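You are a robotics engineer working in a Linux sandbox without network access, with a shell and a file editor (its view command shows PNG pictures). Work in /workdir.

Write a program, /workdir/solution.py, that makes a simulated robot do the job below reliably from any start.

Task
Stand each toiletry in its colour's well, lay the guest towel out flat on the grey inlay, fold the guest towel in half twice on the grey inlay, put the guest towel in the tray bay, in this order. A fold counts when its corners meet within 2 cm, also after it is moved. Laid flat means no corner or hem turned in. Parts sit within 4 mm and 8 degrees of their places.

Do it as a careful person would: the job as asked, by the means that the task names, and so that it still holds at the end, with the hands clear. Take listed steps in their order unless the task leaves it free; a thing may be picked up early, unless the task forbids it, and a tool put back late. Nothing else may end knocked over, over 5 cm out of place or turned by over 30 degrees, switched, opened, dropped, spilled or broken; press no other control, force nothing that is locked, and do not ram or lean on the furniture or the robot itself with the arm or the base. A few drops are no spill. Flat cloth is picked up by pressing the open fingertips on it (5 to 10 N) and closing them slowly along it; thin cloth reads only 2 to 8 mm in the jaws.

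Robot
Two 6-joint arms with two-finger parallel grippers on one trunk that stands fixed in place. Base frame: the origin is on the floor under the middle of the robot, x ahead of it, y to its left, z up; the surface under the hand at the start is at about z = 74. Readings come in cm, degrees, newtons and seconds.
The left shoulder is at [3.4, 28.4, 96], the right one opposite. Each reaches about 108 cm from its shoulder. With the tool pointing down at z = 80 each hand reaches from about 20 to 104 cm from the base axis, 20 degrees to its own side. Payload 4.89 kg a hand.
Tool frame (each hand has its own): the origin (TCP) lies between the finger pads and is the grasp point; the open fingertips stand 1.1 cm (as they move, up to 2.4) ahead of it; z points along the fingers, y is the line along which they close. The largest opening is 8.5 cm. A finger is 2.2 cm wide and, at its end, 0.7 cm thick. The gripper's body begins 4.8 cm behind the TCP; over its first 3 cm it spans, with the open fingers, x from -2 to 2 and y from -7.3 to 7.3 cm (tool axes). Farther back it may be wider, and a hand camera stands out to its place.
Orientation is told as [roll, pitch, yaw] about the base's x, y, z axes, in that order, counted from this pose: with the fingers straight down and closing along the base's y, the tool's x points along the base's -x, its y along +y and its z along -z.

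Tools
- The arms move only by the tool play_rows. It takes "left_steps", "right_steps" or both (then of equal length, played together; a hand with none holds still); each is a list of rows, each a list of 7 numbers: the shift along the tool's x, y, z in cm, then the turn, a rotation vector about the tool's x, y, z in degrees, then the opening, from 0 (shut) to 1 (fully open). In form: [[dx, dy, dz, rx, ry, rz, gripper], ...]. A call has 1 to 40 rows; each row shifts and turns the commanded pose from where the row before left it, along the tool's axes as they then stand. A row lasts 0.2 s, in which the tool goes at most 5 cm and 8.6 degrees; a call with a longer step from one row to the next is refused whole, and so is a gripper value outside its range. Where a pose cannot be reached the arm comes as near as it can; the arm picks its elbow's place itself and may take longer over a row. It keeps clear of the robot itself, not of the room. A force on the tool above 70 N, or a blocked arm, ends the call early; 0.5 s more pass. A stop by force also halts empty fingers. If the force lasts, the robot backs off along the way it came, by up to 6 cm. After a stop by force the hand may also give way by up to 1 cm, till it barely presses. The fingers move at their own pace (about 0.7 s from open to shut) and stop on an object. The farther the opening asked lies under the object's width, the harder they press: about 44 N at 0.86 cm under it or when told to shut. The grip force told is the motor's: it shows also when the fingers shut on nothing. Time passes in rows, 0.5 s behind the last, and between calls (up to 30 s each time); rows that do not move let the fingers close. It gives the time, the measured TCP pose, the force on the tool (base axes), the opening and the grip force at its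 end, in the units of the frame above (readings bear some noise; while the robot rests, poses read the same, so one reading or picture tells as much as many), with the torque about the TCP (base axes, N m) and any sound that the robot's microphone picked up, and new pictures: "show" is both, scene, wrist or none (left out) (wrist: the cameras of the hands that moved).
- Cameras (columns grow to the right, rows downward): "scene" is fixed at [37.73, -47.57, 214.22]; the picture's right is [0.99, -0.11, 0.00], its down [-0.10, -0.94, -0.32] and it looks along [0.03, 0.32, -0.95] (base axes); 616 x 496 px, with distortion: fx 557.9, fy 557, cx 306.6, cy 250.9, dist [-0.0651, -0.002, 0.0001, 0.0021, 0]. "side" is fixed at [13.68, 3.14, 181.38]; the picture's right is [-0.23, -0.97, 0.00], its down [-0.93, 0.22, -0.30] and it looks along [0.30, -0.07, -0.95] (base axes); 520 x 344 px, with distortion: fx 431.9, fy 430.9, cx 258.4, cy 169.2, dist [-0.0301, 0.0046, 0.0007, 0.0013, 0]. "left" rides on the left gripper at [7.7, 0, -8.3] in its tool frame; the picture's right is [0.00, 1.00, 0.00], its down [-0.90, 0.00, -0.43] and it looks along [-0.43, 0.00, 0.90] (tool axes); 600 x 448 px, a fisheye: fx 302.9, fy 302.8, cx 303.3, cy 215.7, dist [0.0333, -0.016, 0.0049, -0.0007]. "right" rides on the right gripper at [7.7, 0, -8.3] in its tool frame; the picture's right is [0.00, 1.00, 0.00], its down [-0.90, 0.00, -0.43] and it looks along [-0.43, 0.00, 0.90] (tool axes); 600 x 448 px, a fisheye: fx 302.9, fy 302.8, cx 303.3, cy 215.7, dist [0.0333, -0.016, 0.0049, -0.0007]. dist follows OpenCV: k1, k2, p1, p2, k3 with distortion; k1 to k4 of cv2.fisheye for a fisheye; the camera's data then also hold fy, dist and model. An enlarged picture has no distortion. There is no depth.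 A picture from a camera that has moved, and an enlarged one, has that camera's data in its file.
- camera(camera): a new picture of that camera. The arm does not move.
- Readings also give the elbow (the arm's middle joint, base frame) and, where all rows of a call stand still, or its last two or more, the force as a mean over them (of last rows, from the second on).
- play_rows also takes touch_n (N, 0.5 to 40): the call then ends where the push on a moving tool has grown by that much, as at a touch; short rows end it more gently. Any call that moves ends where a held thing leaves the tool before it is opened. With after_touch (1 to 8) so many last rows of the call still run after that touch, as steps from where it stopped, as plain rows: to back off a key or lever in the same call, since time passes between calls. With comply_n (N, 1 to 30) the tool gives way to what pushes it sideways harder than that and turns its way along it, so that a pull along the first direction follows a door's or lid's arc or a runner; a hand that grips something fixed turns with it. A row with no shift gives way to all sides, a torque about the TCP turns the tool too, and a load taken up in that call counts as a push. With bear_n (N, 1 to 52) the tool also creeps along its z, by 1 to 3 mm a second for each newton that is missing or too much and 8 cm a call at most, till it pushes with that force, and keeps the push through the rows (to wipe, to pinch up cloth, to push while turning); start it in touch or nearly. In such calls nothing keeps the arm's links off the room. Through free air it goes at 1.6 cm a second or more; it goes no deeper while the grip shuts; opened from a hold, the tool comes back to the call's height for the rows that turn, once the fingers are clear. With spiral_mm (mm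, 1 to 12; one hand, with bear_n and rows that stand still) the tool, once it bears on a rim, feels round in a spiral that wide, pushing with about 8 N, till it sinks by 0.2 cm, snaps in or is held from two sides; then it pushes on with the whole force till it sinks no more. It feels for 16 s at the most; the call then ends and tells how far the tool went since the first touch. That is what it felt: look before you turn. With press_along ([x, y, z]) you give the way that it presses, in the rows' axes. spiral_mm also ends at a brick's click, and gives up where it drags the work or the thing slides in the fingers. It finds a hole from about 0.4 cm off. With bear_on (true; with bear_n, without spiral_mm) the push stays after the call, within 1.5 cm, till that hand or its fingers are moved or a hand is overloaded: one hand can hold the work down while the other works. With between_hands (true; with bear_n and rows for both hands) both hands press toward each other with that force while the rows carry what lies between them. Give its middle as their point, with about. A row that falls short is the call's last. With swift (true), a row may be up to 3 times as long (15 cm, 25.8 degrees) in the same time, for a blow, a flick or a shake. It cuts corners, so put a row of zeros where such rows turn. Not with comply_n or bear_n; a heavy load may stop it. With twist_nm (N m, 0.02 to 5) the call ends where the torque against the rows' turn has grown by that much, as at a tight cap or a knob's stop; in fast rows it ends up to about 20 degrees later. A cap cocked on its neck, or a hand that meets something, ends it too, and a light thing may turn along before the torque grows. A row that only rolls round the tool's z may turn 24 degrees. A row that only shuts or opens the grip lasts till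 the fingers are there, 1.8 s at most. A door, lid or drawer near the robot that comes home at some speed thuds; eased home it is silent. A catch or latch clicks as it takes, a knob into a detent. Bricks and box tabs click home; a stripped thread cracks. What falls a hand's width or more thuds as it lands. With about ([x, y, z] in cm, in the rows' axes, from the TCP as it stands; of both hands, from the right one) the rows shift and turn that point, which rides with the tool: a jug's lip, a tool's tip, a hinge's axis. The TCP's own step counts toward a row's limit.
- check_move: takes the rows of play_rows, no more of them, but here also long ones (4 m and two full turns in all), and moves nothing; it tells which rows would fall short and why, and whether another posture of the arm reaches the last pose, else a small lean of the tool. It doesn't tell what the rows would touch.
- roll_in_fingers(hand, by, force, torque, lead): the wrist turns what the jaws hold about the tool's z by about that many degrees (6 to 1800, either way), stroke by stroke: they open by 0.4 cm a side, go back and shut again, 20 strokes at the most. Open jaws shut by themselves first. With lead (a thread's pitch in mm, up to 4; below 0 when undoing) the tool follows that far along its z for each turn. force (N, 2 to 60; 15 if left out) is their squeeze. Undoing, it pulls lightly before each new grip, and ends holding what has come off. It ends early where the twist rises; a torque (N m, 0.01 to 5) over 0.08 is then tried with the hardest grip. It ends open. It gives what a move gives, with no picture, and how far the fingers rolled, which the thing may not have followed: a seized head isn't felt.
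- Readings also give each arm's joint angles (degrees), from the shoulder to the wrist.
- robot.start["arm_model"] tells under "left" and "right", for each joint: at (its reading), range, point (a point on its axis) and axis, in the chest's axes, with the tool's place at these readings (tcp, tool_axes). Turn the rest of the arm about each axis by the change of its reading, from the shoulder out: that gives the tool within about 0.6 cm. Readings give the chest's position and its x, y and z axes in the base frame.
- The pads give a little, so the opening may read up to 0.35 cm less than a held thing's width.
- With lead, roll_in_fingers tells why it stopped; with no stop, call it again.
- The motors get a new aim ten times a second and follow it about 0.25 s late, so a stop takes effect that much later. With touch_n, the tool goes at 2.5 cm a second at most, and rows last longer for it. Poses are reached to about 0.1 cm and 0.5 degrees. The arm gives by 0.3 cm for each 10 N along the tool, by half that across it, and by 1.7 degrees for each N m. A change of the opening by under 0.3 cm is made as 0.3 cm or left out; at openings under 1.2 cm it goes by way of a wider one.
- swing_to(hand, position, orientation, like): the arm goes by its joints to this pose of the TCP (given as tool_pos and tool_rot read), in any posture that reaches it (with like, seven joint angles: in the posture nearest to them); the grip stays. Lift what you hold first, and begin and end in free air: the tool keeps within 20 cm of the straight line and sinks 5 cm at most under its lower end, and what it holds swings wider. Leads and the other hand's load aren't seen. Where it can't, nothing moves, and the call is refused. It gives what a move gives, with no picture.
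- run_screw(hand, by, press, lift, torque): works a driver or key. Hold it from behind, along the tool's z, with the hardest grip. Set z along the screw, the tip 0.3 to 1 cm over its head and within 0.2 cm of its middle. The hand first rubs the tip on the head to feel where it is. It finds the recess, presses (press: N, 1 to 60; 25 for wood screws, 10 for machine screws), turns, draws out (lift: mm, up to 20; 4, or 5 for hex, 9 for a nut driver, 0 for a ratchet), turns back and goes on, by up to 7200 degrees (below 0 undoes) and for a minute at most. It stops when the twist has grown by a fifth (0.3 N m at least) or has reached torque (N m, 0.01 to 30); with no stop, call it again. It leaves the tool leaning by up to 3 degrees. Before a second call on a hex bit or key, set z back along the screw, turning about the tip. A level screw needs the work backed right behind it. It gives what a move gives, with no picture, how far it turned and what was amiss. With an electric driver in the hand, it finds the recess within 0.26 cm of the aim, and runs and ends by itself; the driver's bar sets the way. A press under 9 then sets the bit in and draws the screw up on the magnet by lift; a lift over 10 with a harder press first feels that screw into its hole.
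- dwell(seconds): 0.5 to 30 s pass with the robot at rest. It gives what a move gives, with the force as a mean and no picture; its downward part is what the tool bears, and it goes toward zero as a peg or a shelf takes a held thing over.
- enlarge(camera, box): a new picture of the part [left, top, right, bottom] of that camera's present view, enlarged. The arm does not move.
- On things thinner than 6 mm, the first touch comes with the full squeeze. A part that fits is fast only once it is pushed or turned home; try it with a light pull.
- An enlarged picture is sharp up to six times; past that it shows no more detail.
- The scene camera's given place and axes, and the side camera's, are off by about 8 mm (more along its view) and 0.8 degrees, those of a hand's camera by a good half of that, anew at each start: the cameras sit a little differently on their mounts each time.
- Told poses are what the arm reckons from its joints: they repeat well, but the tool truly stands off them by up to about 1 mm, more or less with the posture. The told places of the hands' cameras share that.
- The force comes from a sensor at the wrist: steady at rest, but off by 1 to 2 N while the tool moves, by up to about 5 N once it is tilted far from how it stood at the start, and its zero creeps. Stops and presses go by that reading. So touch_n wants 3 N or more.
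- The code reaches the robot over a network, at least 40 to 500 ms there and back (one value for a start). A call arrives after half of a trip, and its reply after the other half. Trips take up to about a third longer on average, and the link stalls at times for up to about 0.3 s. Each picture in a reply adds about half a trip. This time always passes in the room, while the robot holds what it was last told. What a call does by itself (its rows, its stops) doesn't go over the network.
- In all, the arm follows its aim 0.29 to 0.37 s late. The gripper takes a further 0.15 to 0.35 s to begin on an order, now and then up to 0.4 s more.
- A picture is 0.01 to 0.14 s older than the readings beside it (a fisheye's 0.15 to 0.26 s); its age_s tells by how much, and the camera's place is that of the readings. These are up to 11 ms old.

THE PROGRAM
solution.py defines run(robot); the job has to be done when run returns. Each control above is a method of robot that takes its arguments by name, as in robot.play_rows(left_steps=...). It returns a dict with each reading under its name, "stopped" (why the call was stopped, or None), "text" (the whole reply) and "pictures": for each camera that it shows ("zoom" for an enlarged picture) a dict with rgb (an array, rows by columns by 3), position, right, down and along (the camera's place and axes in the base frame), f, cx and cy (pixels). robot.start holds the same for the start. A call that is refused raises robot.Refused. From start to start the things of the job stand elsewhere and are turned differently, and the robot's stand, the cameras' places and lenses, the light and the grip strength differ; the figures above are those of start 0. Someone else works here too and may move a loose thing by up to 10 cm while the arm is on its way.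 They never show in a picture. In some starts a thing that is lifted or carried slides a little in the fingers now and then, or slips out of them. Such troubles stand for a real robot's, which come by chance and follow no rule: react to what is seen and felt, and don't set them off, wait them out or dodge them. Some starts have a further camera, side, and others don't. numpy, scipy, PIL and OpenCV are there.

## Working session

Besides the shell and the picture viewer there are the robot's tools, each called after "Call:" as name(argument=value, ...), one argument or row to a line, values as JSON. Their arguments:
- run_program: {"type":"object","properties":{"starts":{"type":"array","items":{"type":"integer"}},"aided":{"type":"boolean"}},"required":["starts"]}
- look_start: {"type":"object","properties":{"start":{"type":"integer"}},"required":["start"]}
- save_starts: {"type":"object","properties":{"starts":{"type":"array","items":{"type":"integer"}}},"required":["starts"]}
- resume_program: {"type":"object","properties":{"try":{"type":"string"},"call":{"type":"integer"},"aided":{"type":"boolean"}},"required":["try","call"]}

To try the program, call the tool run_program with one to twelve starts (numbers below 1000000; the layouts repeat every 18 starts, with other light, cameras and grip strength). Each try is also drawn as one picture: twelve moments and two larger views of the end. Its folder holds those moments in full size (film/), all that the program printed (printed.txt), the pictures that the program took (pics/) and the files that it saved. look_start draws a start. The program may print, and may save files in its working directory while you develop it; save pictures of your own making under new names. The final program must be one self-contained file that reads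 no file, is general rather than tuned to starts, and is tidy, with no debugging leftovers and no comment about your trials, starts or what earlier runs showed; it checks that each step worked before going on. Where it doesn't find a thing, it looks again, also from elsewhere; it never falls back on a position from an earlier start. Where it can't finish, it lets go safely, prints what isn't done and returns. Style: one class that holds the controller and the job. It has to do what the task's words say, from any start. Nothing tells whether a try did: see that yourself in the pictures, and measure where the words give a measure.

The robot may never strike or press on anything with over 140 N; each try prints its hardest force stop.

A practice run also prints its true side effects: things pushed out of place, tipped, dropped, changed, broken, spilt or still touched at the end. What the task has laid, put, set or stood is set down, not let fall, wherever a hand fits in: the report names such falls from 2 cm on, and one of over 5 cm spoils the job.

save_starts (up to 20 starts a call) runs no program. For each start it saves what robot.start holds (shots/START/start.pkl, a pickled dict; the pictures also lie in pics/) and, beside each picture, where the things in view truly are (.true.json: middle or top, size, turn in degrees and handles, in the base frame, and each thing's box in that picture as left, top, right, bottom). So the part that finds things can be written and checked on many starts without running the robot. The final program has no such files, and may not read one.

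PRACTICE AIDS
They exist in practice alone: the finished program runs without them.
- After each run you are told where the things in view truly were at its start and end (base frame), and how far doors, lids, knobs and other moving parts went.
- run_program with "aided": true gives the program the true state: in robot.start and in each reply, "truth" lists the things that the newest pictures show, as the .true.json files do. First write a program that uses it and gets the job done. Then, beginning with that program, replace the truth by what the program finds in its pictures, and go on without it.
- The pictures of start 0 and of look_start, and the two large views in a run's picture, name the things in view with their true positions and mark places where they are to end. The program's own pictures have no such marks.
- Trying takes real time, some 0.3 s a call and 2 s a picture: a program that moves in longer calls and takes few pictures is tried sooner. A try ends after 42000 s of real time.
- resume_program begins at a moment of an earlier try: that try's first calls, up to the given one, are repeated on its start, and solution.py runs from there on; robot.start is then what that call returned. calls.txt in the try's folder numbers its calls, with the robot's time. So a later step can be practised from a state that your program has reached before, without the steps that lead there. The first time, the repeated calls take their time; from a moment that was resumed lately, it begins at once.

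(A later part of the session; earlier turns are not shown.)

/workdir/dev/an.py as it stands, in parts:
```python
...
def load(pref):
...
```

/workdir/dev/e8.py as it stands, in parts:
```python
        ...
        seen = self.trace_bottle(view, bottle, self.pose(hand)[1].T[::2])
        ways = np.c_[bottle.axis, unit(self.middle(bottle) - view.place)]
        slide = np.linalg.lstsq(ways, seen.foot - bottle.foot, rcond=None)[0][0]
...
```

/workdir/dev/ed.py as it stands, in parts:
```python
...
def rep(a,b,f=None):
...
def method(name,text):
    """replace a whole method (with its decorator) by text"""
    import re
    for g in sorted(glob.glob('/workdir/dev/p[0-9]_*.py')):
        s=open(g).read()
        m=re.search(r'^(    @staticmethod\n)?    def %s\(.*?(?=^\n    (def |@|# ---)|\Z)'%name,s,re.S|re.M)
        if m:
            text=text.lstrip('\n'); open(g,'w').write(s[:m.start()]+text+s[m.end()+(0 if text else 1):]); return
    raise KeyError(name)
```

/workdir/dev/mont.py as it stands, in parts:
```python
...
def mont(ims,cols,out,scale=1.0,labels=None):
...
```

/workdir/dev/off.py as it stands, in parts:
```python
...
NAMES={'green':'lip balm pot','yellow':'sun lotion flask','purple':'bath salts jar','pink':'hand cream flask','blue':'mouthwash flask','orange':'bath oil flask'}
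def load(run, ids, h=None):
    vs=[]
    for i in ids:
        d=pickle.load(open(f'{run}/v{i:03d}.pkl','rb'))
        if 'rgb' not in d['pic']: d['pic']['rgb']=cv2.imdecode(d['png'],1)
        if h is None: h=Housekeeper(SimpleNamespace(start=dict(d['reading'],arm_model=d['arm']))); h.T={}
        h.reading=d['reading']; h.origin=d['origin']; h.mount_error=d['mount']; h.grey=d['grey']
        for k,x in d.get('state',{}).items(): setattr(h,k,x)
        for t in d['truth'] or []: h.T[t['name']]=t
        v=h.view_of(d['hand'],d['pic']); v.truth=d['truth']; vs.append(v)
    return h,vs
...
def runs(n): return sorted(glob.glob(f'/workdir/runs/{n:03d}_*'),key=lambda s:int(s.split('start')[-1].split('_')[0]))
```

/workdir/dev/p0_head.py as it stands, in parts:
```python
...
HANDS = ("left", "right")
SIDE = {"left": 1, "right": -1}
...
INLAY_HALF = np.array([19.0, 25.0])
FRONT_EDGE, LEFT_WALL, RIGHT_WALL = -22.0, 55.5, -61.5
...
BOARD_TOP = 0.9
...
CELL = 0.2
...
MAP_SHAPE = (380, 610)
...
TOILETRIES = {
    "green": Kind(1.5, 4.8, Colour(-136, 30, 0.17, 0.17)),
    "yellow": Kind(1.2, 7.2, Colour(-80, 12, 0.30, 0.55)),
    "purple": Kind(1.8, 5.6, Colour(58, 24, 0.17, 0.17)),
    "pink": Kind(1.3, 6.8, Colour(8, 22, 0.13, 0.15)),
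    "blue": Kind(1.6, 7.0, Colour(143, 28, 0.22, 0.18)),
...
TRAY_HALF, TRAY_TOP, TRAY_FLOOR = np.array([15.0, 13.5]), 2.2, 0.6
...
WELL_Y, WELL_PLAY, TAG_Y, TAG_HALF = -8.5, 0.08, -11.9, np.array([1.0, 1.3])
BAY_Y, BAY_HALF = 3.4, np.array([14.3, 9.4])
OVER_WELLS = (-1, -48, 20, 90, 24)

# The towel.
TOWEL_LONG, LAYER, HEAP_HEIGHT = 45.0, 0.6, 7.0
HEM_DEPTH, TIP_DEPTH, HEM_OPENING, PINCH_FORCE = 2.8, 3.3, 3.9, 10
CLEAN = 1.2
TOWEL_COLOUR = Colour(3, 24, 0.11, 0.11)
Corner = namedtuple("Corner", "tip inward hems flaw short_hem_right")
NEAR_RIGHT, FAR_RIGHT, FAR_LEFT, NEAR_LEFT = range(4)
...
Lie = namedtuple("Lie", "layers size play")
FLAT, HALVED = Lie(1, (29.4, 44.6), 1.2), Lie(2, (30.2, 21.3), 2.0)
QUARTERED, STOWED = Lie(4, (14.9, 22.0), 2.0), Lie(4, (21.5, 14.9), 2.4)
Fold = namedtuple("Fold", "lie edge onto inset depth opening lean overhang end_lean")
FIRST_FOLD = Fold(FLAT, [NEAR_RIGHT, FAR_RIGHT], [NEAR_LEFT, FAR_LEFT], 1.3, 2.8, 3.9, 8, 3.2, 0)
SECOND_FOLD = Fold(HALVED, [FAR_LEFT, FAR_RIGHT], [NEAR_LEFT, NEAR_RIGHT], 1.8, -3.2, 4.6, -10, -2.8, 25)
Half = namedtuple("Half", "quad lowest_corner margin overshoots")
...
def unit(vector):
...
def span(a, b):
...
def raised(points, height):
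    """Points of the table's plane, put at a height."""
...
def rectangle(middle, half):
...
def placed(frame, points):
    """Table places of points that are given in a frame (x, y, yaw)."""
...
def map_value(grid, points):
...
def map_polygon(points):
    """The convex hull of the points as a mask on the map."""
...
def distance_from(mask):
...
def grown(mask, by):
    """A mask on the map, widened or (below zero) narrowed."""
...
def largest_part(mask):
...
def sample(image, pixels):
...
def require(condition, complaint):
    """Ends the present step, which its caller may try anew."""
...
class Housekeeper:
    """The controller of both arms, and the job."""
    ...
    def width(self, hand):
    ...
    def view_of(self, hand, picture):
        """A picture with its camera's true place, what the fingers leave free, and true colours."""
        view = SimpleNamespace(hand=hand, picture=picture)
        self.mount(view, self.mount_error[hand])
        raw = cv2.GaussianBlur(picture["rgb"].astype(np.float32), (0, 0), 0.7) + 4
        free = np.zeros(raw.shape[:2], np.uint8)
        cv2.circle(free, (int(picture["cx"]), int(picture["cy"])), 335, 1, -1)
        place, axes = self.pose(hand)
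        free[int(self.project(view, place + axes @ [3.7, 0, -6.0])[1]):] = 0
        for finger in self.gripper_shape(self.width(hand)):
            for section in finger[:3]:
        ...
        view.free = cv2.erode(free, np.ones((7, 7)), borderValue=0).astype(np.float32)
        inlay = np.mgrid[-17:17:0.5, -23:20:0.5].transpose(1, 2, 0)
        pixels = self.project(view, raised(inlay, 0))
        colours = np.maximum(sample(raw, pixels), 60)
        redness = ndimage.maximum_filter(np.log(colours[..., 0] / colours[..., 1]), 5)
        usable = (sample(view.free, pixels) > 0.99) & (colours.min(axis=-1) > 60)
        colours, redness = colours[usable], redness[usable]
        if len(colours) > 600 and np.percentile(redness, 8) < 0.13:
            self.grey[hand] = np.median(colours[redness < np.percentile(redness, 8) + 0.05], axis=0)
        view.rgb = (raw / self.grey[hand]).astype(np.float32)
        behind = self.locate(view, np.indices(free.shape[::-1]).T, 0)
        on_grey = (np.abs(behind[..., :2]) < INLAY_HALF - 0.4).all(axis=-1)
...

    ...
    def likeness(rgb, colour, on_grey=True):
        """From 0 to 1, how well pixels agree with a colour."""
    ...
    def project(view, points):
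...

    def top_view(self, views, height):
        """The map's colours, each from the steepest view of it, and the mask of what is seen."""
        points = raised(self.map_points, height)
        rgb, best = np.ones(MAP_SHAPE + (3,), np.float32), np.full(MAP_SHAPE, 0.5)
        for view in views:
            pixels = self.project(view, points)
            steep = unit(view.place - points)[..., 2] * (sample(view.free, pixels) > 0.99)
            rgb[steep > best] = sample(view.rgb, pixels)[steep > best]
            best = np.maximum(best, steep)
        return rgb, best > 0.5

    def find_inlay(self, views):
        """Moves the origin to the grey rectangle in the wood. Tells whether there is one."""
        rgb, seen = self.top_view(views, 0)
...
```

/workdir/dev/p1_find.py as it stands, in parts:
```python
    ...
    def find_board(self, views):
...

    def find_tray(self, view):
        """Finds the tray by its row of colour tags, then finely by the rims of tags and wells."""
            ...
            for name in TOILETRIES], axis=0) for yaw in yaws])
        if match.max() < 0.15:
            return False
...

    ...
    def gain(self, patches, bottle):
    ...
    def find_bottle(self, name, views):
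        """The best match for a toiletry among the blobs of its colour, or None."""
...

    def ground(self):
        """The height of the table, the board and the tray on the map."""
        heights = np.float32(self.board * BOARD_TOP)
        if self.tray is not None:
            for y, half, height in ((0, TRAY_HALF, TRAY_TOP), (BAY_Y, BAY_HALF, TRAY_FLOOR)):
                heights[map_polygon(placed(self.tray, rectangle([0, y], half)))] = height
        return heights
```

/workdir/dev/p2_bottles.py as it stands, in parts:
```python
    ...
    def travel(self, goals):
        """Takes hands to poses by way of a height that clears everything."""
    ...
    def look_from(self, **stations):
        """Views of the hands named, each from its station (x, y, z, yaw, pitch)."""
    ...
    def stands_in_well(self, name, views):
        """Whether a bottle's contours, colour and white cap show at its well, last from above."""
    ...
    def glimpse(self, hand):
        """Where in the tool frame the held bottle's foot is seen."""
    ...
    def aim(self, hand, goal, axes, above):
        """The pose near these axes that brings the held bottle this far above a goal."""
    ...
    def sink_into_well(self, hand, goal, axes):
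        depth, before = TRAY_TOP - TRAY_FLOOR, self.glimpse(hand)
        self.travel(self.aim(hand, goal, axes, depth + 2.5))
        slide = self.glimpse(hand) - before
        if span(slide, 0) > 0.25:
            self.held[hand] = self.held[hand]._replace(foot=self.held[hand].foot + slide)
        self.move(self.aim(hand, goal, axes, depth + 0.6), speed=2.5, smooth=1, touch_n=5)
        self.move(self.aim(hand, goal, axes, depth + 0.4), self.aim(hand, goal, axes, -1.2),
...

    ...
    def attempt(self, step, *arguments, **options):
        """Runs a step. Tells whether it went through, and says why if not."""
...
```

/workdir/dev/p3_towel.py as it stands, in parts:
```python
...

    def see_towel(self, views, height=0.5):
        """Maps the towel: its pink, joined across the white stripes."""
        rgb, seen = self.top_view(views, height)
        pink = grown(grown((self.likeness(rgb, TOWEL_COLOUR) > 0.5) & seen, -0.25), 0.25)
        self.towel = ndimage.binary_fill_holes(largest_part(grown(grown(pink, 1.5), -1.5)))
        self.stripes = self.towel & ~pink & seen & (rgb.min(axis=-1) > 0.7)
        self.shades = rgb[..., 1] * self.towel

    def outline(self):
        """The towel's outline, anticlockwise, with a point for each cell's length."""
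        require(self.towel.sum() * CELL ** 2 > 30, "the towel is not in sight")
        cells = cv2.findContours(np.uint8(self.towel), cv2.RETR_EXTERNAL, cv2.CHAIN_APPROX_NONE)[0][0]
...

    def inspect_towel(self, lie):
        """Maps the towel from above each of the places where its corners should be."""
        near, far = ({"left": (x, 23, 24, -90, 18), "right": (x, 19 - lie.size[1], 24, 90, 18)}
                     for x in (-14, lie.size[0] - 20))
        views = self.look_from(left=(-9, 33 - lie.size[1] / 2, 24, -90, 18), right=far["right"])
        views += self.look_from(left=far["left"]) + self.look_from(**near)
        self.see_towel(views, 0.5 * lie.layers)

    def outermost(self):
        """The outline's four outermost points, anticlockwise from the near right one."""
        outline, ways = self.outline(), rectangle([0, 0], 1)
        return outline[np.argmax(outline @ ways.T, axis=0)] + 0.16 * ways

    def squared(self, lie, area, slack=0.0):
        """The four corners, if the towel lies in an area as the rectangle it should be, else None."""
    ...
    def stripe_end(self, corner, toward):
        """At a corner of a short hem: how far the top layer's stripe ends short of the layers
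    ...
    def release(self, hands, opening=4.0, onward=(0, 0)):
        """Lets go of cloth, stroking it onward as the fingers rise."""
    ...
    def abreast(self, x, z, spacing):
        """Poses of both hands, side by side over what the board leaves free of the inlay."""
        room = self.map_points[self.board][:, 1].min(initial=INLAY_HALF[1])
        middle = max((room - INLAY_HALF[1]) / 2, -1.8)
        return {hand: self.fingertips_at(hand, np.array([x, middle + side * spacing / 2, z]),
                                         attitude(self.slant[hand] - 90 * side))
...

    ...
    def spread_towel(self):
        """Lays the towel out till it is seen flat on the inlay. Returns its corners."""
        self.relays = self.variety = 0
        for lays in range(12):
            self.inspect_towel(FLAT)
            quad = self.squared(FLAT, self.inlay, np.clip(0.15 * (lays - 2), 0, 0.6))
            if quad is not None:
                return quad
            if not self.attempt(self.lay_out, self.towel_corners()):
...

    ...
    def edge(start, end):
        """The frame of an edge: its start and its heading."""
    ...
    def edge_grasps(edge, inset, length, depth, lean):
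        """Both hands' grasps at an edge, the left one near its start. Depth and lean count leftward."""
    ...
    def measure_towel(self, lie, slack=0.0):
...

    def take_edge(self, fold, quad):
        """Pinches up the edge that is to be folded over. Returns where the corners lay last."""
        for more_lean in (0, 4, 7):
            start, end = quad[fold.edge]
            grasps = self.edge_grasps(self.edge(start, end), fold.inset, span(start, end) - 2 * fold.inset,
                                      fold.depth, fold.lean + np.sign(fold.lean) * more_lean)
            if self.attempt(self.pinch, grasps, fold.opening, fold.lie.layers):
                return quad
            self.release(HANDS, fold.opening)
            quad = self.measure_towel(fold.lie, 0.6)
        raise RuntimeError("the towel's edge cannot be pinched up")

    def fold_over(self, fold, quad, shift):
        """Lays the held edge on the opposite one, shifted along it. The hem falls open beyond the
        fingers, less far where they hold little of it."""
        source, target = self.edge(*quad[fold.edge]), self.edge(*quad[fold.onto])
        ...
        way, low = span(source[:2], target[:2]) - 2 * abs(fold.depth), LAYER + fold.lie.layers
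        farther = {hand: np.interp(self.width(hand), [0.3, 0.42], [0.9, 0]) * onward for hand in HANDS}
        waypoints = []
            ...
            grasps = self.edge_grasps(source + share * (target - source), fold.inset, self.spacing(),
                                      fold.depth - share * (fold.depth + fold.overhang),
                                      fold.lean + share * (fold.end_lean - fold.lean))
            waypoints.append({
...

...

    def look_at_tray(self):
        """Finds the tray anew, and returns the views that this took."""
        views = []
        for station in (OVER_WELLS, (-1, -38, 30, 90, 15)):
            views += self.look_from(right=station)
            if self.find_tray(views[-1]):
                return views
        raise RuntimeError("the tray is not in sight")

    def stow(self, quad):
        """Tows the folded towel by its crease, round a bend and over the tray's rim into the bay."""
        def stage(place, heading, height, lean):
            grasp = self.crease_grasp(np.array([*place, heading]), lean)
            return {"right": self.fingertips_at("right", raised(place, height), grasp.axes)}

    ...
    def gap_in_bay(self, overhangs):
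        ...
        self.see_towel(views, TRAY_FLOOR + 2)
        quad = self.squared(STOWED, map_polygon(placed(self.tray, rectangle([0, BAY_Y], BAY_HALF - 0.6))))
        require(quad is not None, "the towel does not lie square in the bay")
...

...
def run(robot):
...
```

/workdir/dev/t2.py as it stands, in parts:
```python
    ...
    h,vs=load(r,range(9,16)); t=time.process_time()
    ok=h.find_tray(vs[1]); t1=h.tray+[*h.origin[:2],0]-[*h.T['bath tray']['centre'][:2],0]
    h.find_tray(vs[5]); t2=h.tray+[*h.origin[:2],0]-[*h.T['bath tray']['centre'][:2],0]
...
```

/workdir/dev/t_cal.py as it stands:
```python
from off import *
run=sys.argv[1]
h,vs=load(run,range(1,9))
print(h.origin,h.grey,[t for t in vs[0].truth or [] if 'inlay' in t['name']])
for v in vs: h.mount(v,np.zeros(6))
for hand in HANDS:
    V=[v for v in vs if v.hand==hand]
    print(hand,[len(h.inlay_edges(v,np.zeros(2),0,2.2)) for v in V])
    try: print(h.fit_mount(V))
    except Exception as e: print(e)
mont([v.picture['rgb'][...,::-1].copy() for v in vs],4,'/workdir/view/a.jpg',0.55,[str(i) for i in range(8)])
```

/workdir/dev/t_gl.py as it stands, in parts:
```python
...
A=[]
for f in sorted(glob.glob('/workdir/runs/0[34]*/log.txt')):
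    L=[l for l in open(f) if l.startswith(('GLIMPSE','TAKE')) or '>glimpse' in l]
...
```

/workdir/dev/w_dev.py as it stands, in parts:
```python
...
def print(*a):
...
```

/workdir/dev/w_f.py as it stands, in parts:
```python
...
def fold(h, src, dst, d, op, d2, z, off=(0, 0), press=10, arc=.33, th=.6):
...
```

```bash
cd /workdir/dev; sed -i 's/ways = np.c_\[bottle.axis,/ways = np.c_[-bottle.axis,/' e8.py; cat >> e8.py <<'E'
rep('''        depth, before = TRAY_TOP - TRAY_FLOOR, self.glimpse(hand)
        self.travel(self.aim(hand, goal, axes, depth + 2.5))
        slide = self.glimpse(hand) - before
        if span(slide, 0) > 0.25:
            self.held[hand] = self.held[hand]._replace(foot=self.held[hand].foot + slide)
''','''        depth = TRAY_TOP - TRAY_FLOOR
        self.travel(self.aim(hand, goal, axes, depth + 2.5))
        self.allow_for_slide(hand)
''')
method('see_towel','''
    def see_towel(self, views, height=0.5):
        """Maps the towel: its pink, joined across the white stripes. Returns the mask of what is seen."""
        rgb, seen = self.top_view(views, height)
        wells = self.tray_part(WELL_Y - 3, [TRAY_HALF[0], 5.4])
        pink = grown(grown((self.likeness(rgb, TOWEL_COLOUR) > 0.5) & seen & ~wells, -0.25), 0.25)
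        self.towel = ndimage.binary_fill_holes(largest_part(grown(grown(pink, 1.5), -1.5)))
        self.stripes = self.towel & ~pink & seen & (rgb.min(axis=-1) > 0.7)
        self.shades = rgb[..., 1] * self.towel
        return seen
''')
method('inspect_towel','''
    def inspect_towel(self, lie):
        """Maps the towel from above its middle and each of the places where its corners should be."""
        far, right, middle = lie.size[0] - 20, 19 - lie.size[1], 21 - lie.size[1] / 2
        views = []
        for places in (((-9, middle + 12), (far, right)), ((far, 23), (far - 4, middle - 12)),
                       ((-14, 23), (-14, right))):
            views += self.look_from(**{hand: (*place, 24, -90 * SIDE[hand], 18)
                                       for hand, place in zip(HANDS, places)})
        seen = self.see_towel(views, 0.5 * lie.layers)
        self.towel |= map_polygon(self.outline()) & ~seen
''')
method('ground','''
    def ground(self):
        """The height of the table, the board and the tray on the map."""
        heights = np.float32(self.board * BOARD_TOP)
        if self.tray is not None:
            heights[self.tray_part(0, TRAY_HALF)] = TRAY_TOP
            heights[self.tray_part(BAY_Y, BAY_HALF)] = TRAY_FLOOR
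        return heights
''')
rep('''    def find_tray(self, view):''','''    def tray_part(self, y, half):
        """A rectangle on the tray's middle line as a mask on the map."""
        return map_polygon(placed(self.tray, rectangle([0, y], half)))

    def find_tray(self, view):''')
rep("self.squared(STOWED, map_polygon(placed(self.tray, rectangle([0, BAY_Y], BAY_HALF - 0.6))))","self.squared(STOWED, self.tray_part(BAY_Y, BAY_HALF - 0.6))")
rep('''        """Poses of both hands, side by side over what the board leaves free of the inlay."""
        room = self.map_points[self.board][:, 1].min(initial=INLAY_HALF[1])
        middle = max((room - INLAY_HALF[1]) / 2, -1.8)
''','''        """Poses of both hands, side by side over what board and tray leave free of the inlay."""
        left = self.map_points[self.board][:, 1].min(initial=INLAY_HALF[1])
        right = self.map_points[self.tray_part(0, TRAY_HALF + FINGER_ROOM)][:, 1].max(initial=-INLAY_HALF[1])
        middle = min(max((left + right) / 2, right + TOWEL_LONG / 2 + 1.2), 2)
''')
rep('''        self.relays = self.variety = 0
        for lays in range(12):
            self.inspect_towel(FLAT)
            quad = self.squared(FLAT, self.inlay, np.clip(0.15 * (lays - 2), 0, 0.6))
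''','''        self.relays = self.variety = 0
        area = self.inlay & ~self.tray_part(0, TRAY_HALF + FINGER_ROOM)
        for lays in range(12):
            self.inspect_towel(FLAT)
            quad = self.squared(FLAT, area, np.clip(0.15 * (lays - 2), 0, 0.6))
''')
method('take_edge','''
    def take_edge(self, fold, quad):
        """Pinches up the edge that is to be folded over. Returns where the corners lay last."""
        for lean in fold.leans:
            start, end = quad[fold.edge]
            room = map_value(distance_from(self.tray_part(0, TRAY_HALF + [2, 0])), quad[fold.edge]).min()
            opening = np.clip(abs(fold.depth) + room - 1.6, abs(fold.depth), fold.opening)
            grasps = self.edge_grasps(self.edge(start, end), fold.inset, span(start, end) - 2 * fold.inset,
                                      fold.depth, lean)
            if self.attempt(self.pinch, grasps, opening, fold.lie.layers):
                return quad
            self.release(HANDS, opening)
            quad = self.measure_towel(fold.lie, 0.6)
        raise RuntimeError("the towel's edge cannot be pinched up")
''')
rep("fold.lean + share * (fold.end_lean - fold.lean))","(1 - share) * fold.leans[0] + share * fold.end_lean)")
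rep("farther = {hand: np.interp(self.width(hand), [0.3, 0.42], [0.9, 0]) * onward for hand in HANDS}",
    "farther = {hand: (np.interp(self.width(hand), [0.3, 0.42], [0.6, 0]) - overhang) * onward\n                   for hand, overhang in zip(HANDS, fold.overhangs)}")
rep("fold.depth - share * (fold.depth + fold.overhang),","(1 - share) * fold.depth,")
rep('''"lie edge onto inset depth opening lean overhang end_lean")''','''"lie edge onto inset depth opening leans overhangs end_lean")''')
rep("1.3, 2.8, 3.9, 8, 3.2, 0)","\n                  1.3, 2.8, 3.9, (6, 8, 4), (2.7, 3.0), 0)")
rep("1.8, -3.2, 4.6, -10, -2.8, 25)","\n                   1.8, -3.2, 4.6, (-10, -14, -17), (2.8, 2.8), 25)")
rep("Lie(4, (14.9, 22.0), 2.0)","Lie(4, (14.7, 22.0), 2.4)")
rep("CLEAN = 1.2\n","FINGER_ROOM, CLEAN = 1.9, 1.2\n")
rep("OVER_WELLS = (-1, -48, 20, 90, 24)\n","")
method('look_at_tray','''
    def look_at_tray(self):
        """Finds the tray anew from above its wells, and returns the views that this took."""
        views = []
        for lost in (self.tray is None, True):
            if lost:
                views += self.look_from(right=(0, -INLAY_HALF[1] - 17, 27, 90, 18))
                require(self.find_tray(views[-1]), "the tray is not in sight")
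            x, y = placed(self.tray, [0, WELL_Y + 1])
            views += self.look_from(right=(x, max(y, RIGHT_WALL + 12.5), 20, 90 + self.tray[2], 24))
            if self.find_tray(views[-1]):
                return views
        raise RuntimeError("the tray's wells are not in sight")
''')
E
python3 e8.py; sed -i 's/, $/,/' p0_head.py; grep -n "onward" p3_towel.py; python3 t_cal.py ../runs/044_start50;  python3 t_cal.py ../runs/044_start45; python3 - <<'E'
import pickle
d=pickle.load(open('/workdir/runs/044_start45/v009.pkl','rb')); print(d['mount'],d['origin'])
E
```

```text
169:    def release(self, hands, opening=4.0, onward=(0, 0)):
170:        """Lets go of cloth, stroking it onward as the fingers rise."""
173:                for hand in hands} for by, lift in ((0.4 * np.array(onward), 1.5), (onward, 7))]
366:        onward = unit(target[:2] - source[:2])
368:        farther = {hand: (np.interp(self.width(hand), [0.3, 0.42], [0.6, 0]) - overhang) * onward
381:        self.release(HANDS, 2.5, 4 * onward)
[56.41 -0.77 74.  ] {'left': array([255.81, 258.07, 258.14], dtype=float32), 'right': array([207.98, 199.36, 193.88], dtype=float32)} [{'name': 'grey inlay', 'top': [56.0, -1.0, 74.0], 'size': [50.0, 38.0], 'yaw': -90.0}]
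left [132, 156, 61, 106]
(array([-0.12,  0.47,  0.2 , -0.4 ,  0.08, -0.38]), array([-0.52, -0.23]))
right [289, 299, 186, 201]
(array([-0.32, -0.13, -0.19,  0.22,  0.36, -0.16]), array([-0.49, -0.11]))
[56.22 -0.88 74.  ] {'left': array([198.49, 219.26, 228.02], dtype=float32), 'right': array([207.68, 221.25, 231.86], dtype=float32)} [{'name': 'grey inlay', 'top': [56.0, -1.0, 74.0], 'size': [50.0, 38.0], 'yaw': -90.0}]
left [280, 272, 171, 138]
(array([-0.17, -0.2 , -0.23, -0.63, -0.29,  0.16]), array([-0.3 , -0.18]))
right [277, 245, 176, 181]
(array([ 0.07, -0.19, -0.3 ,  0.34, -0.12, -0.12]), array([-0.24, -0.03]))
{'left': array([-0.16394461, -0.20074572, -0.2398412 , -0.63419925, -0.29287903,
        0.16472455]), 'right': array([ 0.07303869, -0.17824792, -0.28909186,  0.36193771, -0.11982963,
       -0.09248283])} [55.9534183 -0.9874504 74.       ]
```

```bash
cd /workdir/dev; nproc; cat > t_exp.py <<'E'
"""perception under simulated overexposure: t_exp.py TARGET_GREY"""
from off import *
import re
from multiprocessing import Pool
G=float(sys.argv[1])
def loadx(run,ids,gain):
    vs=[];h=None
    for i in ids:
        d=pickle.load(open(f'{run}/v{i:03d}.pkl','rb')); k=d['hand']
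        d['pic']['rgb']=np.clip(cv2.imdecode(d['png'],1)*gain[k],0,255).astype(np.uint8)
        if h is None: h=Housekeeper(SimpleNamespace(start=dict(d['reading'],arm_model=d['arm']))); h.T={}; h.grey={j:np.minimum(d['grey'][j]*gain[j],259) for j in HANDS}
        h.reading=d['reading']; h.origin=d['origin']; h.mount_error=d['mount']; h.tray=d['state']['tray']; h.seated=d['state']['seated']
        for t in d['truth'] or []: h.T[t['name']]=t
        vs.append(h.view_of(k,d['pic']))
    return h,vs
def one(run):
    V=[(int(a),w) for a,w in re.findall(r' V(\d+) \w+ (\S+)',open(run+'/log.txt').read())]
    d=pickle.load(open(run+'/v010.pkl','rb')); gain={k:(G/d['grey'][k].mean() if G else 1) for k in HANDS}; out=[run[-2:]]
    ends=[i for i,w in V if 'survey>look_at_tray' in w]
    for e in (ends[0],ends[min(6,len(ends)-1)]):
        h,vs=loadx(run,range(e-4,e+1),gain)
        if not h.find_tray(vs[-1]): out.append('NOTRAY'); continue
        out.append('tray %s'%(h.tray[:2]+h.origin[:2]-h.T['bath tray']['centre'][:2]))
        h.see_towel(vs,2); h.find_board(vs); out.append('board %d'%(h.board.sum()*CELL**2))
        for n in TOILETRIES:
            c=h.T[NAMES[n]]['centre']-h.origin; s=h.stands_in_well(n,vs[3:])
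            if s!=(c[1]<-45): out.append('SEAT?%s'%n)
            if c[1]>-45:
                b=h.find_bottle(n,vs); er=span(b.foot+b.axis*TOILETRIES[n].height/2,c) if b else 99
                if er>.6: out.append('%s %.1f'%(n,er))
    D=[json.loads(l[5:]) for l in open(run+'/log.txt') if l.startswith('DATA')]; D=[x for x in D if 'gap' in x][0]
    for tag,lie,n,q in (('flat',FLAT,5,'quad0'),('one',HALVED,5,'quad1'),('two',QUARTERED,5,'quad2'),('bay',STOWED,3,'quad3')):
        res=[]
        for g in (dict.fromkeys(HANDS,1),gain):
            h,vs=loadx(run,range(D['n_'+tag]-n,D['n_'+tag]),g); h.see_towel(vs,2.6 if n==3 else .5*lie.layers)
            try:
                Q=h.squared(lie,h.inlay if n==5 else h.tray_part(BAY_Y,BAY_HALF-.6))
                res.append(np.r_[Q.ravel(),h.stripe_end(Q[FAR_LEFT],Q[FAR_RIGHT]) if n==3 else h.stripe_end(Q[NEAR_LEFT],Q[FAR_LEFT])])
            except Exception as e: out.append(tag+' FAIL '+str(e)[:30])
        if len(res)==2: out.append('%s %.1f %s'%(tag,np.abs(res[1]-res[0])[:8].max(),(res[1]-res[0])[8:].round(1)))
    return ' | '.join(out)
import json
for s in Pool(4).imap(one,runs(44)[:10]): print(s)
E
time python3 t_exp.py 0;  python3 t_exp.py 275
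```

```text
2
40 | tray [0.07 0.06] | board 340 | tray [-0.08 -0.09] | board 334 | flat 0.0 [0. 0.] | one 0.0 [0. 0.] | two 0.0 [0. 0.] | bay 0.0 [0. 0.]
41 | tray [ 0.02 -0.07] | board 312 | tray [ 0.05 -0.38] | board 329 | flat 0.0 [0. 0.] | one 0.0 [0. 0.] | two 0.0 [0. 0.] | bay 0.0 [0. 0.]
42 | tray [0.04 0.01] | board 332 | tray [ 0.02 -0.23] | board 330 | flat 0.0 [0. 0.] | one 0.0 [0. 0.] | two 0.0 [0. 0.] | bay 0.0 [0. 0.]
43 | tray [0.01 0.03] | board 205 | yellow 1.0 | purple 1.1 | blue 1.1 | tray [ 0.2  -0.15] | board 342 | flat 0.0 [0. 0.] | one 0.0 [0. 0.] | two 0.0 [0. 0.] | bay 0.0 [0. 0.]
44 | tray [-0.04  0.  ] | board 321 | purple 1.0 | tray [-0.25 -0.07] | board 327 | flat 0.0 [0. 0.] | one 0.0 [0. 0.] | two 0.0 [0. 0.] | bay 0.0 [0. 0.]
45 | tray [0.   0.07] | board 334 | tray [ 0.15 -0.26] | board 330 | flat 0.0 [0. 0.] | one 0.0 [0. 0.] | two 0.0 [0. 0.] | bay 0.0 [0. 0.]
46 | tray [ 0.02 -0.04] | board 297 | tray [ 0.   -0.02] | board 328 | flat 0.0 [0. 0.] | one 0.0 [0. 0.] | two 0.0 [0. 0.] | bay 0.0 [0. 0.]
47 | tray [ 0.04 -0.03] | board 321 | tray [0.03 0.02] | board 321 | flat 0.0 [0. 0.] | one 0.0 [0. 0.] | two 0.0 [0. 0.] | bay 0.0 [0. 0.]
48 | tray [-0.02 -0.  ] | board 327 | tray [-0.02 -0.02] | board 327 | flat 0.0 [0. 0.] | one 0.0 [0. 0.] | two 0.0 [0. 0.] | bay 0.0 [0. 0.]
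49 | tray [-0.02  0.01] | board 331 | tray [ 0.18 -0.13] | board 331 | flat 0.0 [0. 0.] | one 0.0 [0. 0.] | two 0.0 [0. 0.] | bay 0.0 [0. 0.]
40 | tray [0.07 0.06] | board 332 | tray [ 0.09 -0.19] | board 329 | flat FAIL 'NoneType' object has no attri | one 0.2 [0.2 0. ] | two 0.3 [ 0. -0.] | bay 0.4 [0. 0.]
41 | tray [ 0.02 -0.07] | board 308 | tray [ 0.06 -0.38] | board 329 | flat FAIL 'NoneType' object has no attri | one 0.3 [0.1 0. ] | two FAIL 'NoneType' object has no attri | bay 0.2 [ 0. -0.]
42 | tray [0.05 0.01] | board 327 | tray [-0.01  0.03] | board 329 | flat FAIL 'NoneType' object has no attri | one FAIL 'NoneType' object has no attri | two FAIL 'NoneType' object has no attri | bay FAIL 'NoneType' object has no attri
43 | tray [0.01 0.03] | board 202 | yellow 1.0 | purple 1.1 | pink 21.2 | blue 1.1 | tray [ 0.04 -0.29] | board 342 | flat FAIL 'NoneType' object has no attri | one 0.0 [ 0.4 -0. ] | two 0.2 [ 0.  -0.1] | bay 0.2 [0.  0.1]
44 | tray [-0.03  0.  ] | board 321 | purple 1.0 | tray [-0.26 -0.07] | board 321 | flat FAIL 'NoneType' object has no attri | one FAIL 'NoneType' object has no attri | two FAIL 'NoneType' object has no attri | bay FAIL 'NoneType' object has no attri
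45 | tray [0.   0.07] | board 331 | tray [ 0.14 -0.26] | board 330 | flat FAIL 'NoneType' object has no attri | one FAIL 'NoneType' object has no attri | two FAIL 'NoneType' object has no attri | bay FAIL 'NoneType' object has no attri
46 | tray [ 0.02 -0.04] | board 296 | tray [ 0.   -0.03] | board 328 | flat FAIL 'NoneType' object has no attri | one 0.2 [0.1 0.1] | two 1.3 [-0.2  0.1] | bay 0.3 [ 0.  -0.3]
47 | tray [ 0.05 -0.03] | board 327 | tray [ 0.05 -0.25] | board 321 | flat FAIL 'NoneType' object has no attri | one FAIL 'NoneType' object has no attri | two FAIL 'NoneType' object has no attri | bay FAIL 'NoneType' object has no attri
48 | NOTRAY | tray [-0.02 -0.02] | board 327 | flat FAIL 'NoneType' object has no attri | one 0.3 [-0.1  0. ] | two 1.4 [ 0.  -0.1] | bay 0.2 [0. 0.]
49 | tray [-0.02  0.01] | board 329 | tray [ 0.18 -0.13] | board 205 | flat FAIL 'NoneType' object has no attri | one FAIL 'NoneType' object has no attri | two FAIL 'NoneType' object has no attri | bay 0.2 [ 0.1 -0. ]
real	1m1.052s
user	1m56.601s
sys	0m1.531s
```

```bash
cd /workdir/dev; cat > t_exp2.py <<'E'
exec(open('t_exp.py').read().split('def one')[0])
import json
ims=[]
for run in runs(44)[:10:2]+runs(44)[5:6]:
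    d=pickle.load(open(run+'/v010.pkl','rb')); gain={k:(G/d['grey'][k].mean() if G else 1) for k in HANDS}
    D=[json.loads(l[5:]) for l in open(run+'/log.txt') if l.startswith('DATA')]; D=[x for x in D if 'gap' in x][0]
    h,vs=loadx(run,range(D['n_flat']-5,D['n_flat']),gain); h.see_towel(vs,.5); rgb,seen=h.top_view(vs,.5); im=bgr(rgb*seen[...,None],235)
    im[h.towel&~grown(h.towel,-.25)]=0; ims.append(im[30:260,170:470])
mont(ims,3,'/workdir/view/a.jpg',1.3,list('012345'))
# true exposure of start 50 from the wood's blue
for run in runs(44):
    h,vs=load(run,[1,3,5,7]); o=[]
    for v in vs:
        P=np.mgrid[-21.5:-19.5:.5,-20:20:1].transpose(1,2,0); px=h.project(v,raised(P,0)); f=sample(v.free,px)>.99
        Q=np.mgrid[-18.5:-16.5:.5,-20:20:1].transpose(1,2,0); qx=h.project(v,raised(Q,0))
        o.append('%d/%d'%(np.median(sample(v.picture['rgb'],px)[f][:,2]),np.median(sample(v.picture['rgb'],qx)[f][:,2])))
    if run[-2:] in('45','48','50'): print(run[-2:],o)
E
python3 t_exp2.py 275
```

```text
45 ['144/206', '207/238', '183/214', '193/224']
48 ['116/115', '165/197', '170/191', '166/194']
50 ['169/170', '241/255', '254/255', '241/254']
```

View /workdir/view/a.jpg

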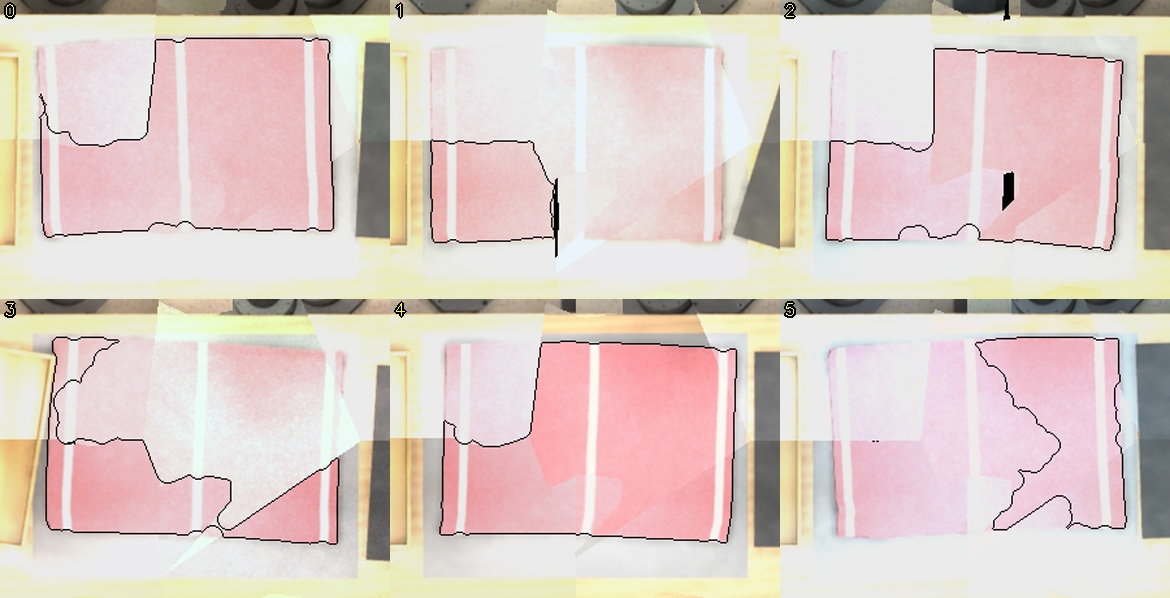

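```bash
cd /workdir/dev; cat > e9.py <<'E'
from ed import *
rep('''        raw = cv2.GaussianBlur(picture["rgb"].astype(np.float32), (0, 0), 0.7) + 4
        free = np.zeros(raw.shape[:2], np.uint8)
''','''        free = np.zeros(picture["rgb"].shape[:2], np.uint8)
''')
rep('''        inlay = np.mgrid[-17:17:0.5, -23:20:0.5].transpose(1, 2, 0)
        pixels = self.project(view, raised(inlay, 0))
        colours = np.maximum(sample(raw, pixels), 60)
        redness = ndimage.maximum_filter(np.log(colours[..., 0] / colours[..., 1]), 5)
        usable = (sample(view.free, pixels) > 0.99) & (colours.min(axis=-1) > 60)
        colours, redness = colours[usable], redness[usable]
        if len(colours) > 600 and np.percentile(redness, 8) < 0.13:
            self.grey[hand] = np.median(colours[redness < np.percentile(redness, 8) + 0.05], axis=0)
        view.rgb = (raw / self.grey[hand]).astype(np.float32)
''','''        self.balance(view)
''')
rep('''    @staticmethod
    def likeness(''','''    def balance(self, view):
        """Tells a view's colours relative to the inlay's grey. Overexposed pink gets its red back."""
        raw = cv2.GaussianBlur(view.picture["rgb"].astype(np.float32), (0, 0), 0.7) + 4
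        inlay = np.mgrid[-17:17:0.5, -23:20:0.5].transpose(1, 2, 0)
        pixels = self.project(view, raised(inlay, 0))
        colours = np.maximum(sample(raw, pixels), 60)
        redness = ndimage.maximum_filter(np.log(colours[..., 0] / colours[..., 1]), 5)
        usable = (sample(view.free, pixels) > 0.99) & (colours.min(axis=-1) > 60)
        colours, redness = colours[usable], redness[usable]
        if len(colours) > 600 and np.percentile(redness, 8) < 0.13:
            colours = colours[redness < np.percentile(redness, 8) + 0.05]
            peaks = colours.max(axis=1)
            self.grey[view.hand] = np.median(colours[peaks <= max(np.percentile(peaks, 5), 255)], axis=0)
        grey = self.grey[view.hand]
        view.rgb = (raw / grey).astype(np.float32)
        red, green, blue = np.moveaxis(view.rgb, -1, 0)
        blank = raw[..., 1] > 247 * min(grey[1] / grey[0], 1)
        pale = ~blank & (raw[..., 0] > 256) & ((blue > 0.97 * green) | (raw[..., 2] > 256))
        red[pale] = np.maximum(red, 1.35 * green)[pale]
        view.blank = cv2.morphologyEx(np.float32(blank), cv2.MORPH_OPEN, np.ones((21, 21)))
        view.blank = cv2.dilate(view.blank, np.ones((5, 5)))

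    @staticmethod
    def likeness(''')
method('top_view','''
    def top_view(self, views, height):
        """The map's colours, each from the steepest clear view of it, and the mask of what is seen."""
        points = raised(self.map_points, height)
        rgb, best = np.ones(MAP_SHAPE + (3,), np.float32), np.zeros(MAP_SHAPE)
        for view in views:
            pixels = self.project(view, points)
            steep = unit(view.place - points)[..., 2]
            merit = (steep - 0.3 * sample(view.blank, pixels)) * (steep > 0.5) * (sample(view.free, pixels) > 0.99)
            rgb[merit > best] = sample(view.rgb, pixels)[merit > best]
            best = np.maximum(best, merit)
        return rgb, best > 0
''')
E
python3 e9.py; sed -i "s/h.see_towel(vs,2.6 if n==3 else .5\*lie.layers)/seen=h.see_towel(vs,2.6 if n==3 else .5*lie.layers); h.towel|=map_polygon(h.map_points[h.towel] if h.towel.any() else np.zeros((3,2)))\&~seen/; s/' FAIL '+str(e)\[:30\]/' FAIL'/" t_exp.py; python3 t_exp.py 275; python3 t_exp.py 250; python3 t_exp2.py 275
```

```text
40 | tray [0.07 0.06] | board 332 | tray [ 0.09 -0.19] | board 329 | flat FAIL | one 0.2 [0.1 0. ] | two 0.3 [0.1 0. ] | bay 0.2 [0. 0.]
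41 | tray [ 0.02 -0.08] | board 309 | yellow 23.7 | tray [ 0.06 -0.38] | board 329 | flat 0.1 [-0.2 -0.1] | one 0.3 [-0.1  0. ] | two 0.6 [ 0.1 -0.5] | bay 0.2 [-0.1  0. ]
42 | tray [0.05 0.01] | board 328 | tray [-0.02  0.03] | board 326 | flat FAIL | one FAIL | two 0.1 [0.1 0.1] | bay 0.9 [ 0.  -0.1]
43 | tray [0.   0.02] | board 204 | yellow 1.0 | purple 1.1 | blue 1.1 | tray [ 0.05 -0.29] | board 342 | flat 0.2 [ 0.  -0.3] | one 0.0 [0.2 0. ] | two 0.2 [-0.1 -0. ] | bay 0.4 [-0.1  0. ]
44 | tray [-0.04  0.  ] | board 321 | purple 1.0 | tray [-0.25 -0.07] | board 321 | flat FAIL | one 0.5 [-0.1 -0.1] | two 0.5 [0. 0.] | bay 0.4 [-0.1  0. ]
45 | tray [0.   0.07] | board 331 | tray [ 0.26 -0.13] | board 328 | flat FAIL | one 0.2 [0. 0.] | two 0.2 [ 0.1 -0. ] | bay 0.2 [ 0.  -0.1]
46 | NOTRAY | tray [ 0.   -0.03] | board 327 | pink 3.0 | flat 0.1 [ 0.2 -0.1] | one 0.2 [0.  0.1] | two 0.1 [0. 0.] | bay 0.3 [ 0.  -0.3]
47 | tray [ 0.05 -0.03] | board 321 | tray [ 0.05 -0.26] | board 321 | flat FAIL | one 0.5 [ 0. -0.] | two 0.2 [-0.1  0. ] | bay 0.3 [ 2.4 -0.4]
48 | NOTRAY | tray [-0.02 -0.02] | board 327 | flat 0.1 [0.  0.1] | one 1.0 [-0.1 -0.1] | two 0.6 [ 0. -0.] | bay 0.1 [ 0.1 -0.1]
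49 | tray [-0.02  0.01] | board 329 | yellow 14.4 | tray [ 0.18 -0.13] | board 205 | flat FAIL | one FAIL | two 0.2 [-0.1 -0. ] | bay 0.0 [ 0.1 -0. ]
40 | tray [0.07 0.06] | board 334 | tray [ 0.08 -0.19] | board 331 | flat FAIL | one 0.2 [ 0. -0.] | two 0.2 [0.  0.1] | bay 0.2 [ 0. -0.]
41 | tray [ 0.02 -0.07] | board 311 | tray [ 0.05 -0.38] | board 329 | flat 0.1 [ 0. -0.] | one 0.2 [-0.1  0. ] | two 0.1 [ 0. -0.] | bay 0.3 [ 0.  -0.1]
42 | tray [0.04 0.01] | board 331 | tray [-0.01  0.03] | board 331 | flat 0.1 [0. 0.] | one 0.1 [-0.1 -0. ] | two 0.2 [ 0. -0.] | bay 0.1 [-0.1 -0. ]
43 | tray [0.01 0.02] | board 205 | yellow 1.0 | purple 1.1 | blue 1.1 | tray [ 0.2  -0.13] | board 342 | flat 0.2 [ 0.  -0.1] | one 0.0 [ 0. -0.] | two 0.2 [-0.1 -0. ] | bay 0.5 [ 0. -0.]
44 | tray [-0.03 -0.  ] | board 321 | purple 1.0 | tray [-0.25 -0.07] | board 327 | flat FAIL | one 1.0 [ 0. -0.] | two 0.2 [ 0. -0.] | bay 0.3 [0.  0.1]
45 | tray [0.01 0.07] | board 330 | tray [ 0.15 -0.26] | board 330 | flat 0.1 [-0.1  0. ] | one 0.2 [ 0.  -0.1] | two 0.2 [ 0.1 -0.1] | bay 0.3 [0. 0.]
46 | tray [ 0.02 -0.04] | board 296 | tray [ 0.   -0.02] | board 328 | flat 0.1 [0.1 0. ] | one 0.0 [ 0. -0.] | two 0.1 [ 0.  -0.1] | bay 0.2 [ 0.  -0.1]
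47 | tray [ 0.05 -0.03] | board 321 | tray [ 0.06 -0.25] | board 321 | flat FAIL | one 0.3 [ 0. -0.] | two 0.1 [-0.1  0.1] | bay 0.2 [-0.1 -0. ]
48 | NOTRAY | tray [-0.02 -0.02] | board 327 | flat 0.0 [0. 0.] | one 0.3 [0.  0.1] | two 0.4 [ 0. -0.] | bay 0.1 [0.  0.1]
49 | tray [-0.03  0.01] | board 331 | tray [ 0.19 -0.13] | board 329 | flat 0.0 [0.  0.1] | one 0.3 [ 0. -0.] | two 0.0 [ 0.  -0.1] | bay 0.0 [0. 0.]
45 ['144/206', '207/238', '183/214', '193/224']
48 ['116/115', '165/197', '170/191', '166/194']
50 ['169/170', '241/255', '254/255', '241/254']
```

View /workdir/view/a.jpg

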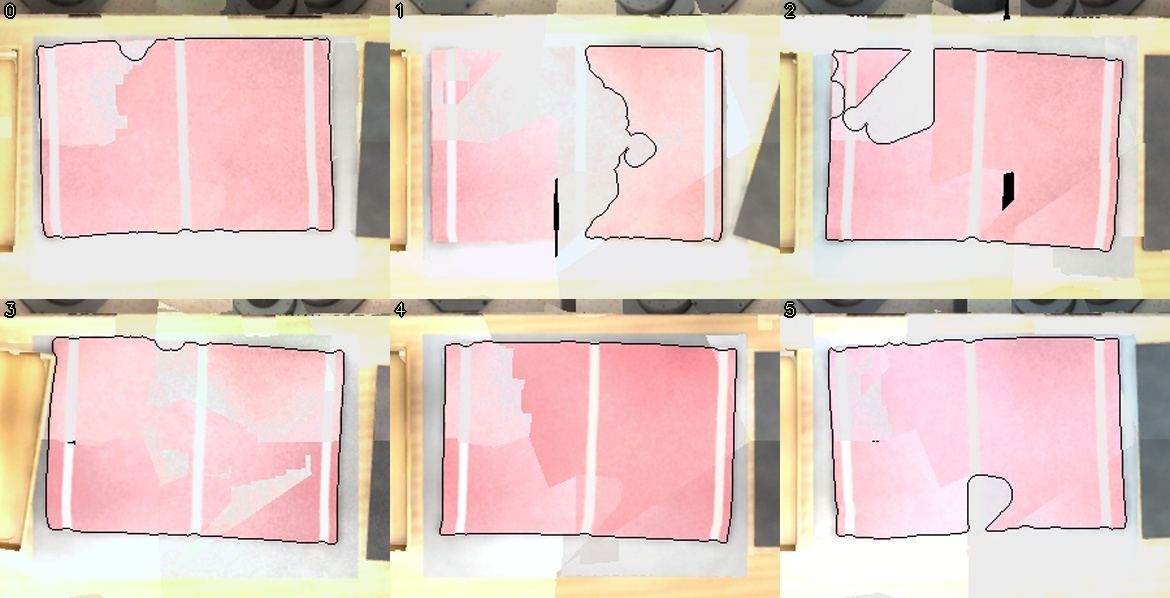

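View /workdir/view/a.jpg

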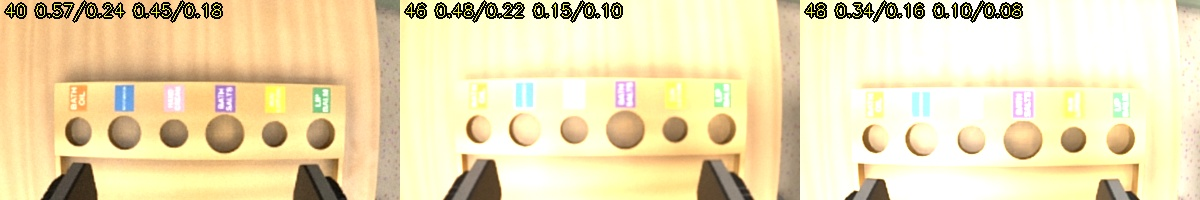

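```bash
cd /workdir/dev; python3 - <<'E'
from ed import *
rep("        if match.max() < 0.15:","        if match.max() < 0.09:")
E
sed -i 's/runs(44)\[:10:2\]+runs(44)\[5:6\]/[runs(44)[i] for i in (2,4,6,7,9,8)]/; s/h.see_towel(vs,.5); rgb,seen=h.top_view(vs,.5); im=bgr(rgb\*seen\[...,None\],235)/h.see_towel(vs,.5); rgb,seen=h.top_view(vs,.5); h.towel|=map_polygon(h.outline())\&~seen; im=bgr(rgb*(.8+.2*seen[...,None]),235)/; /^# true exp/,$d' t_exp2.py; python3 t_exp2.py 275
```

```text
(no output)
```

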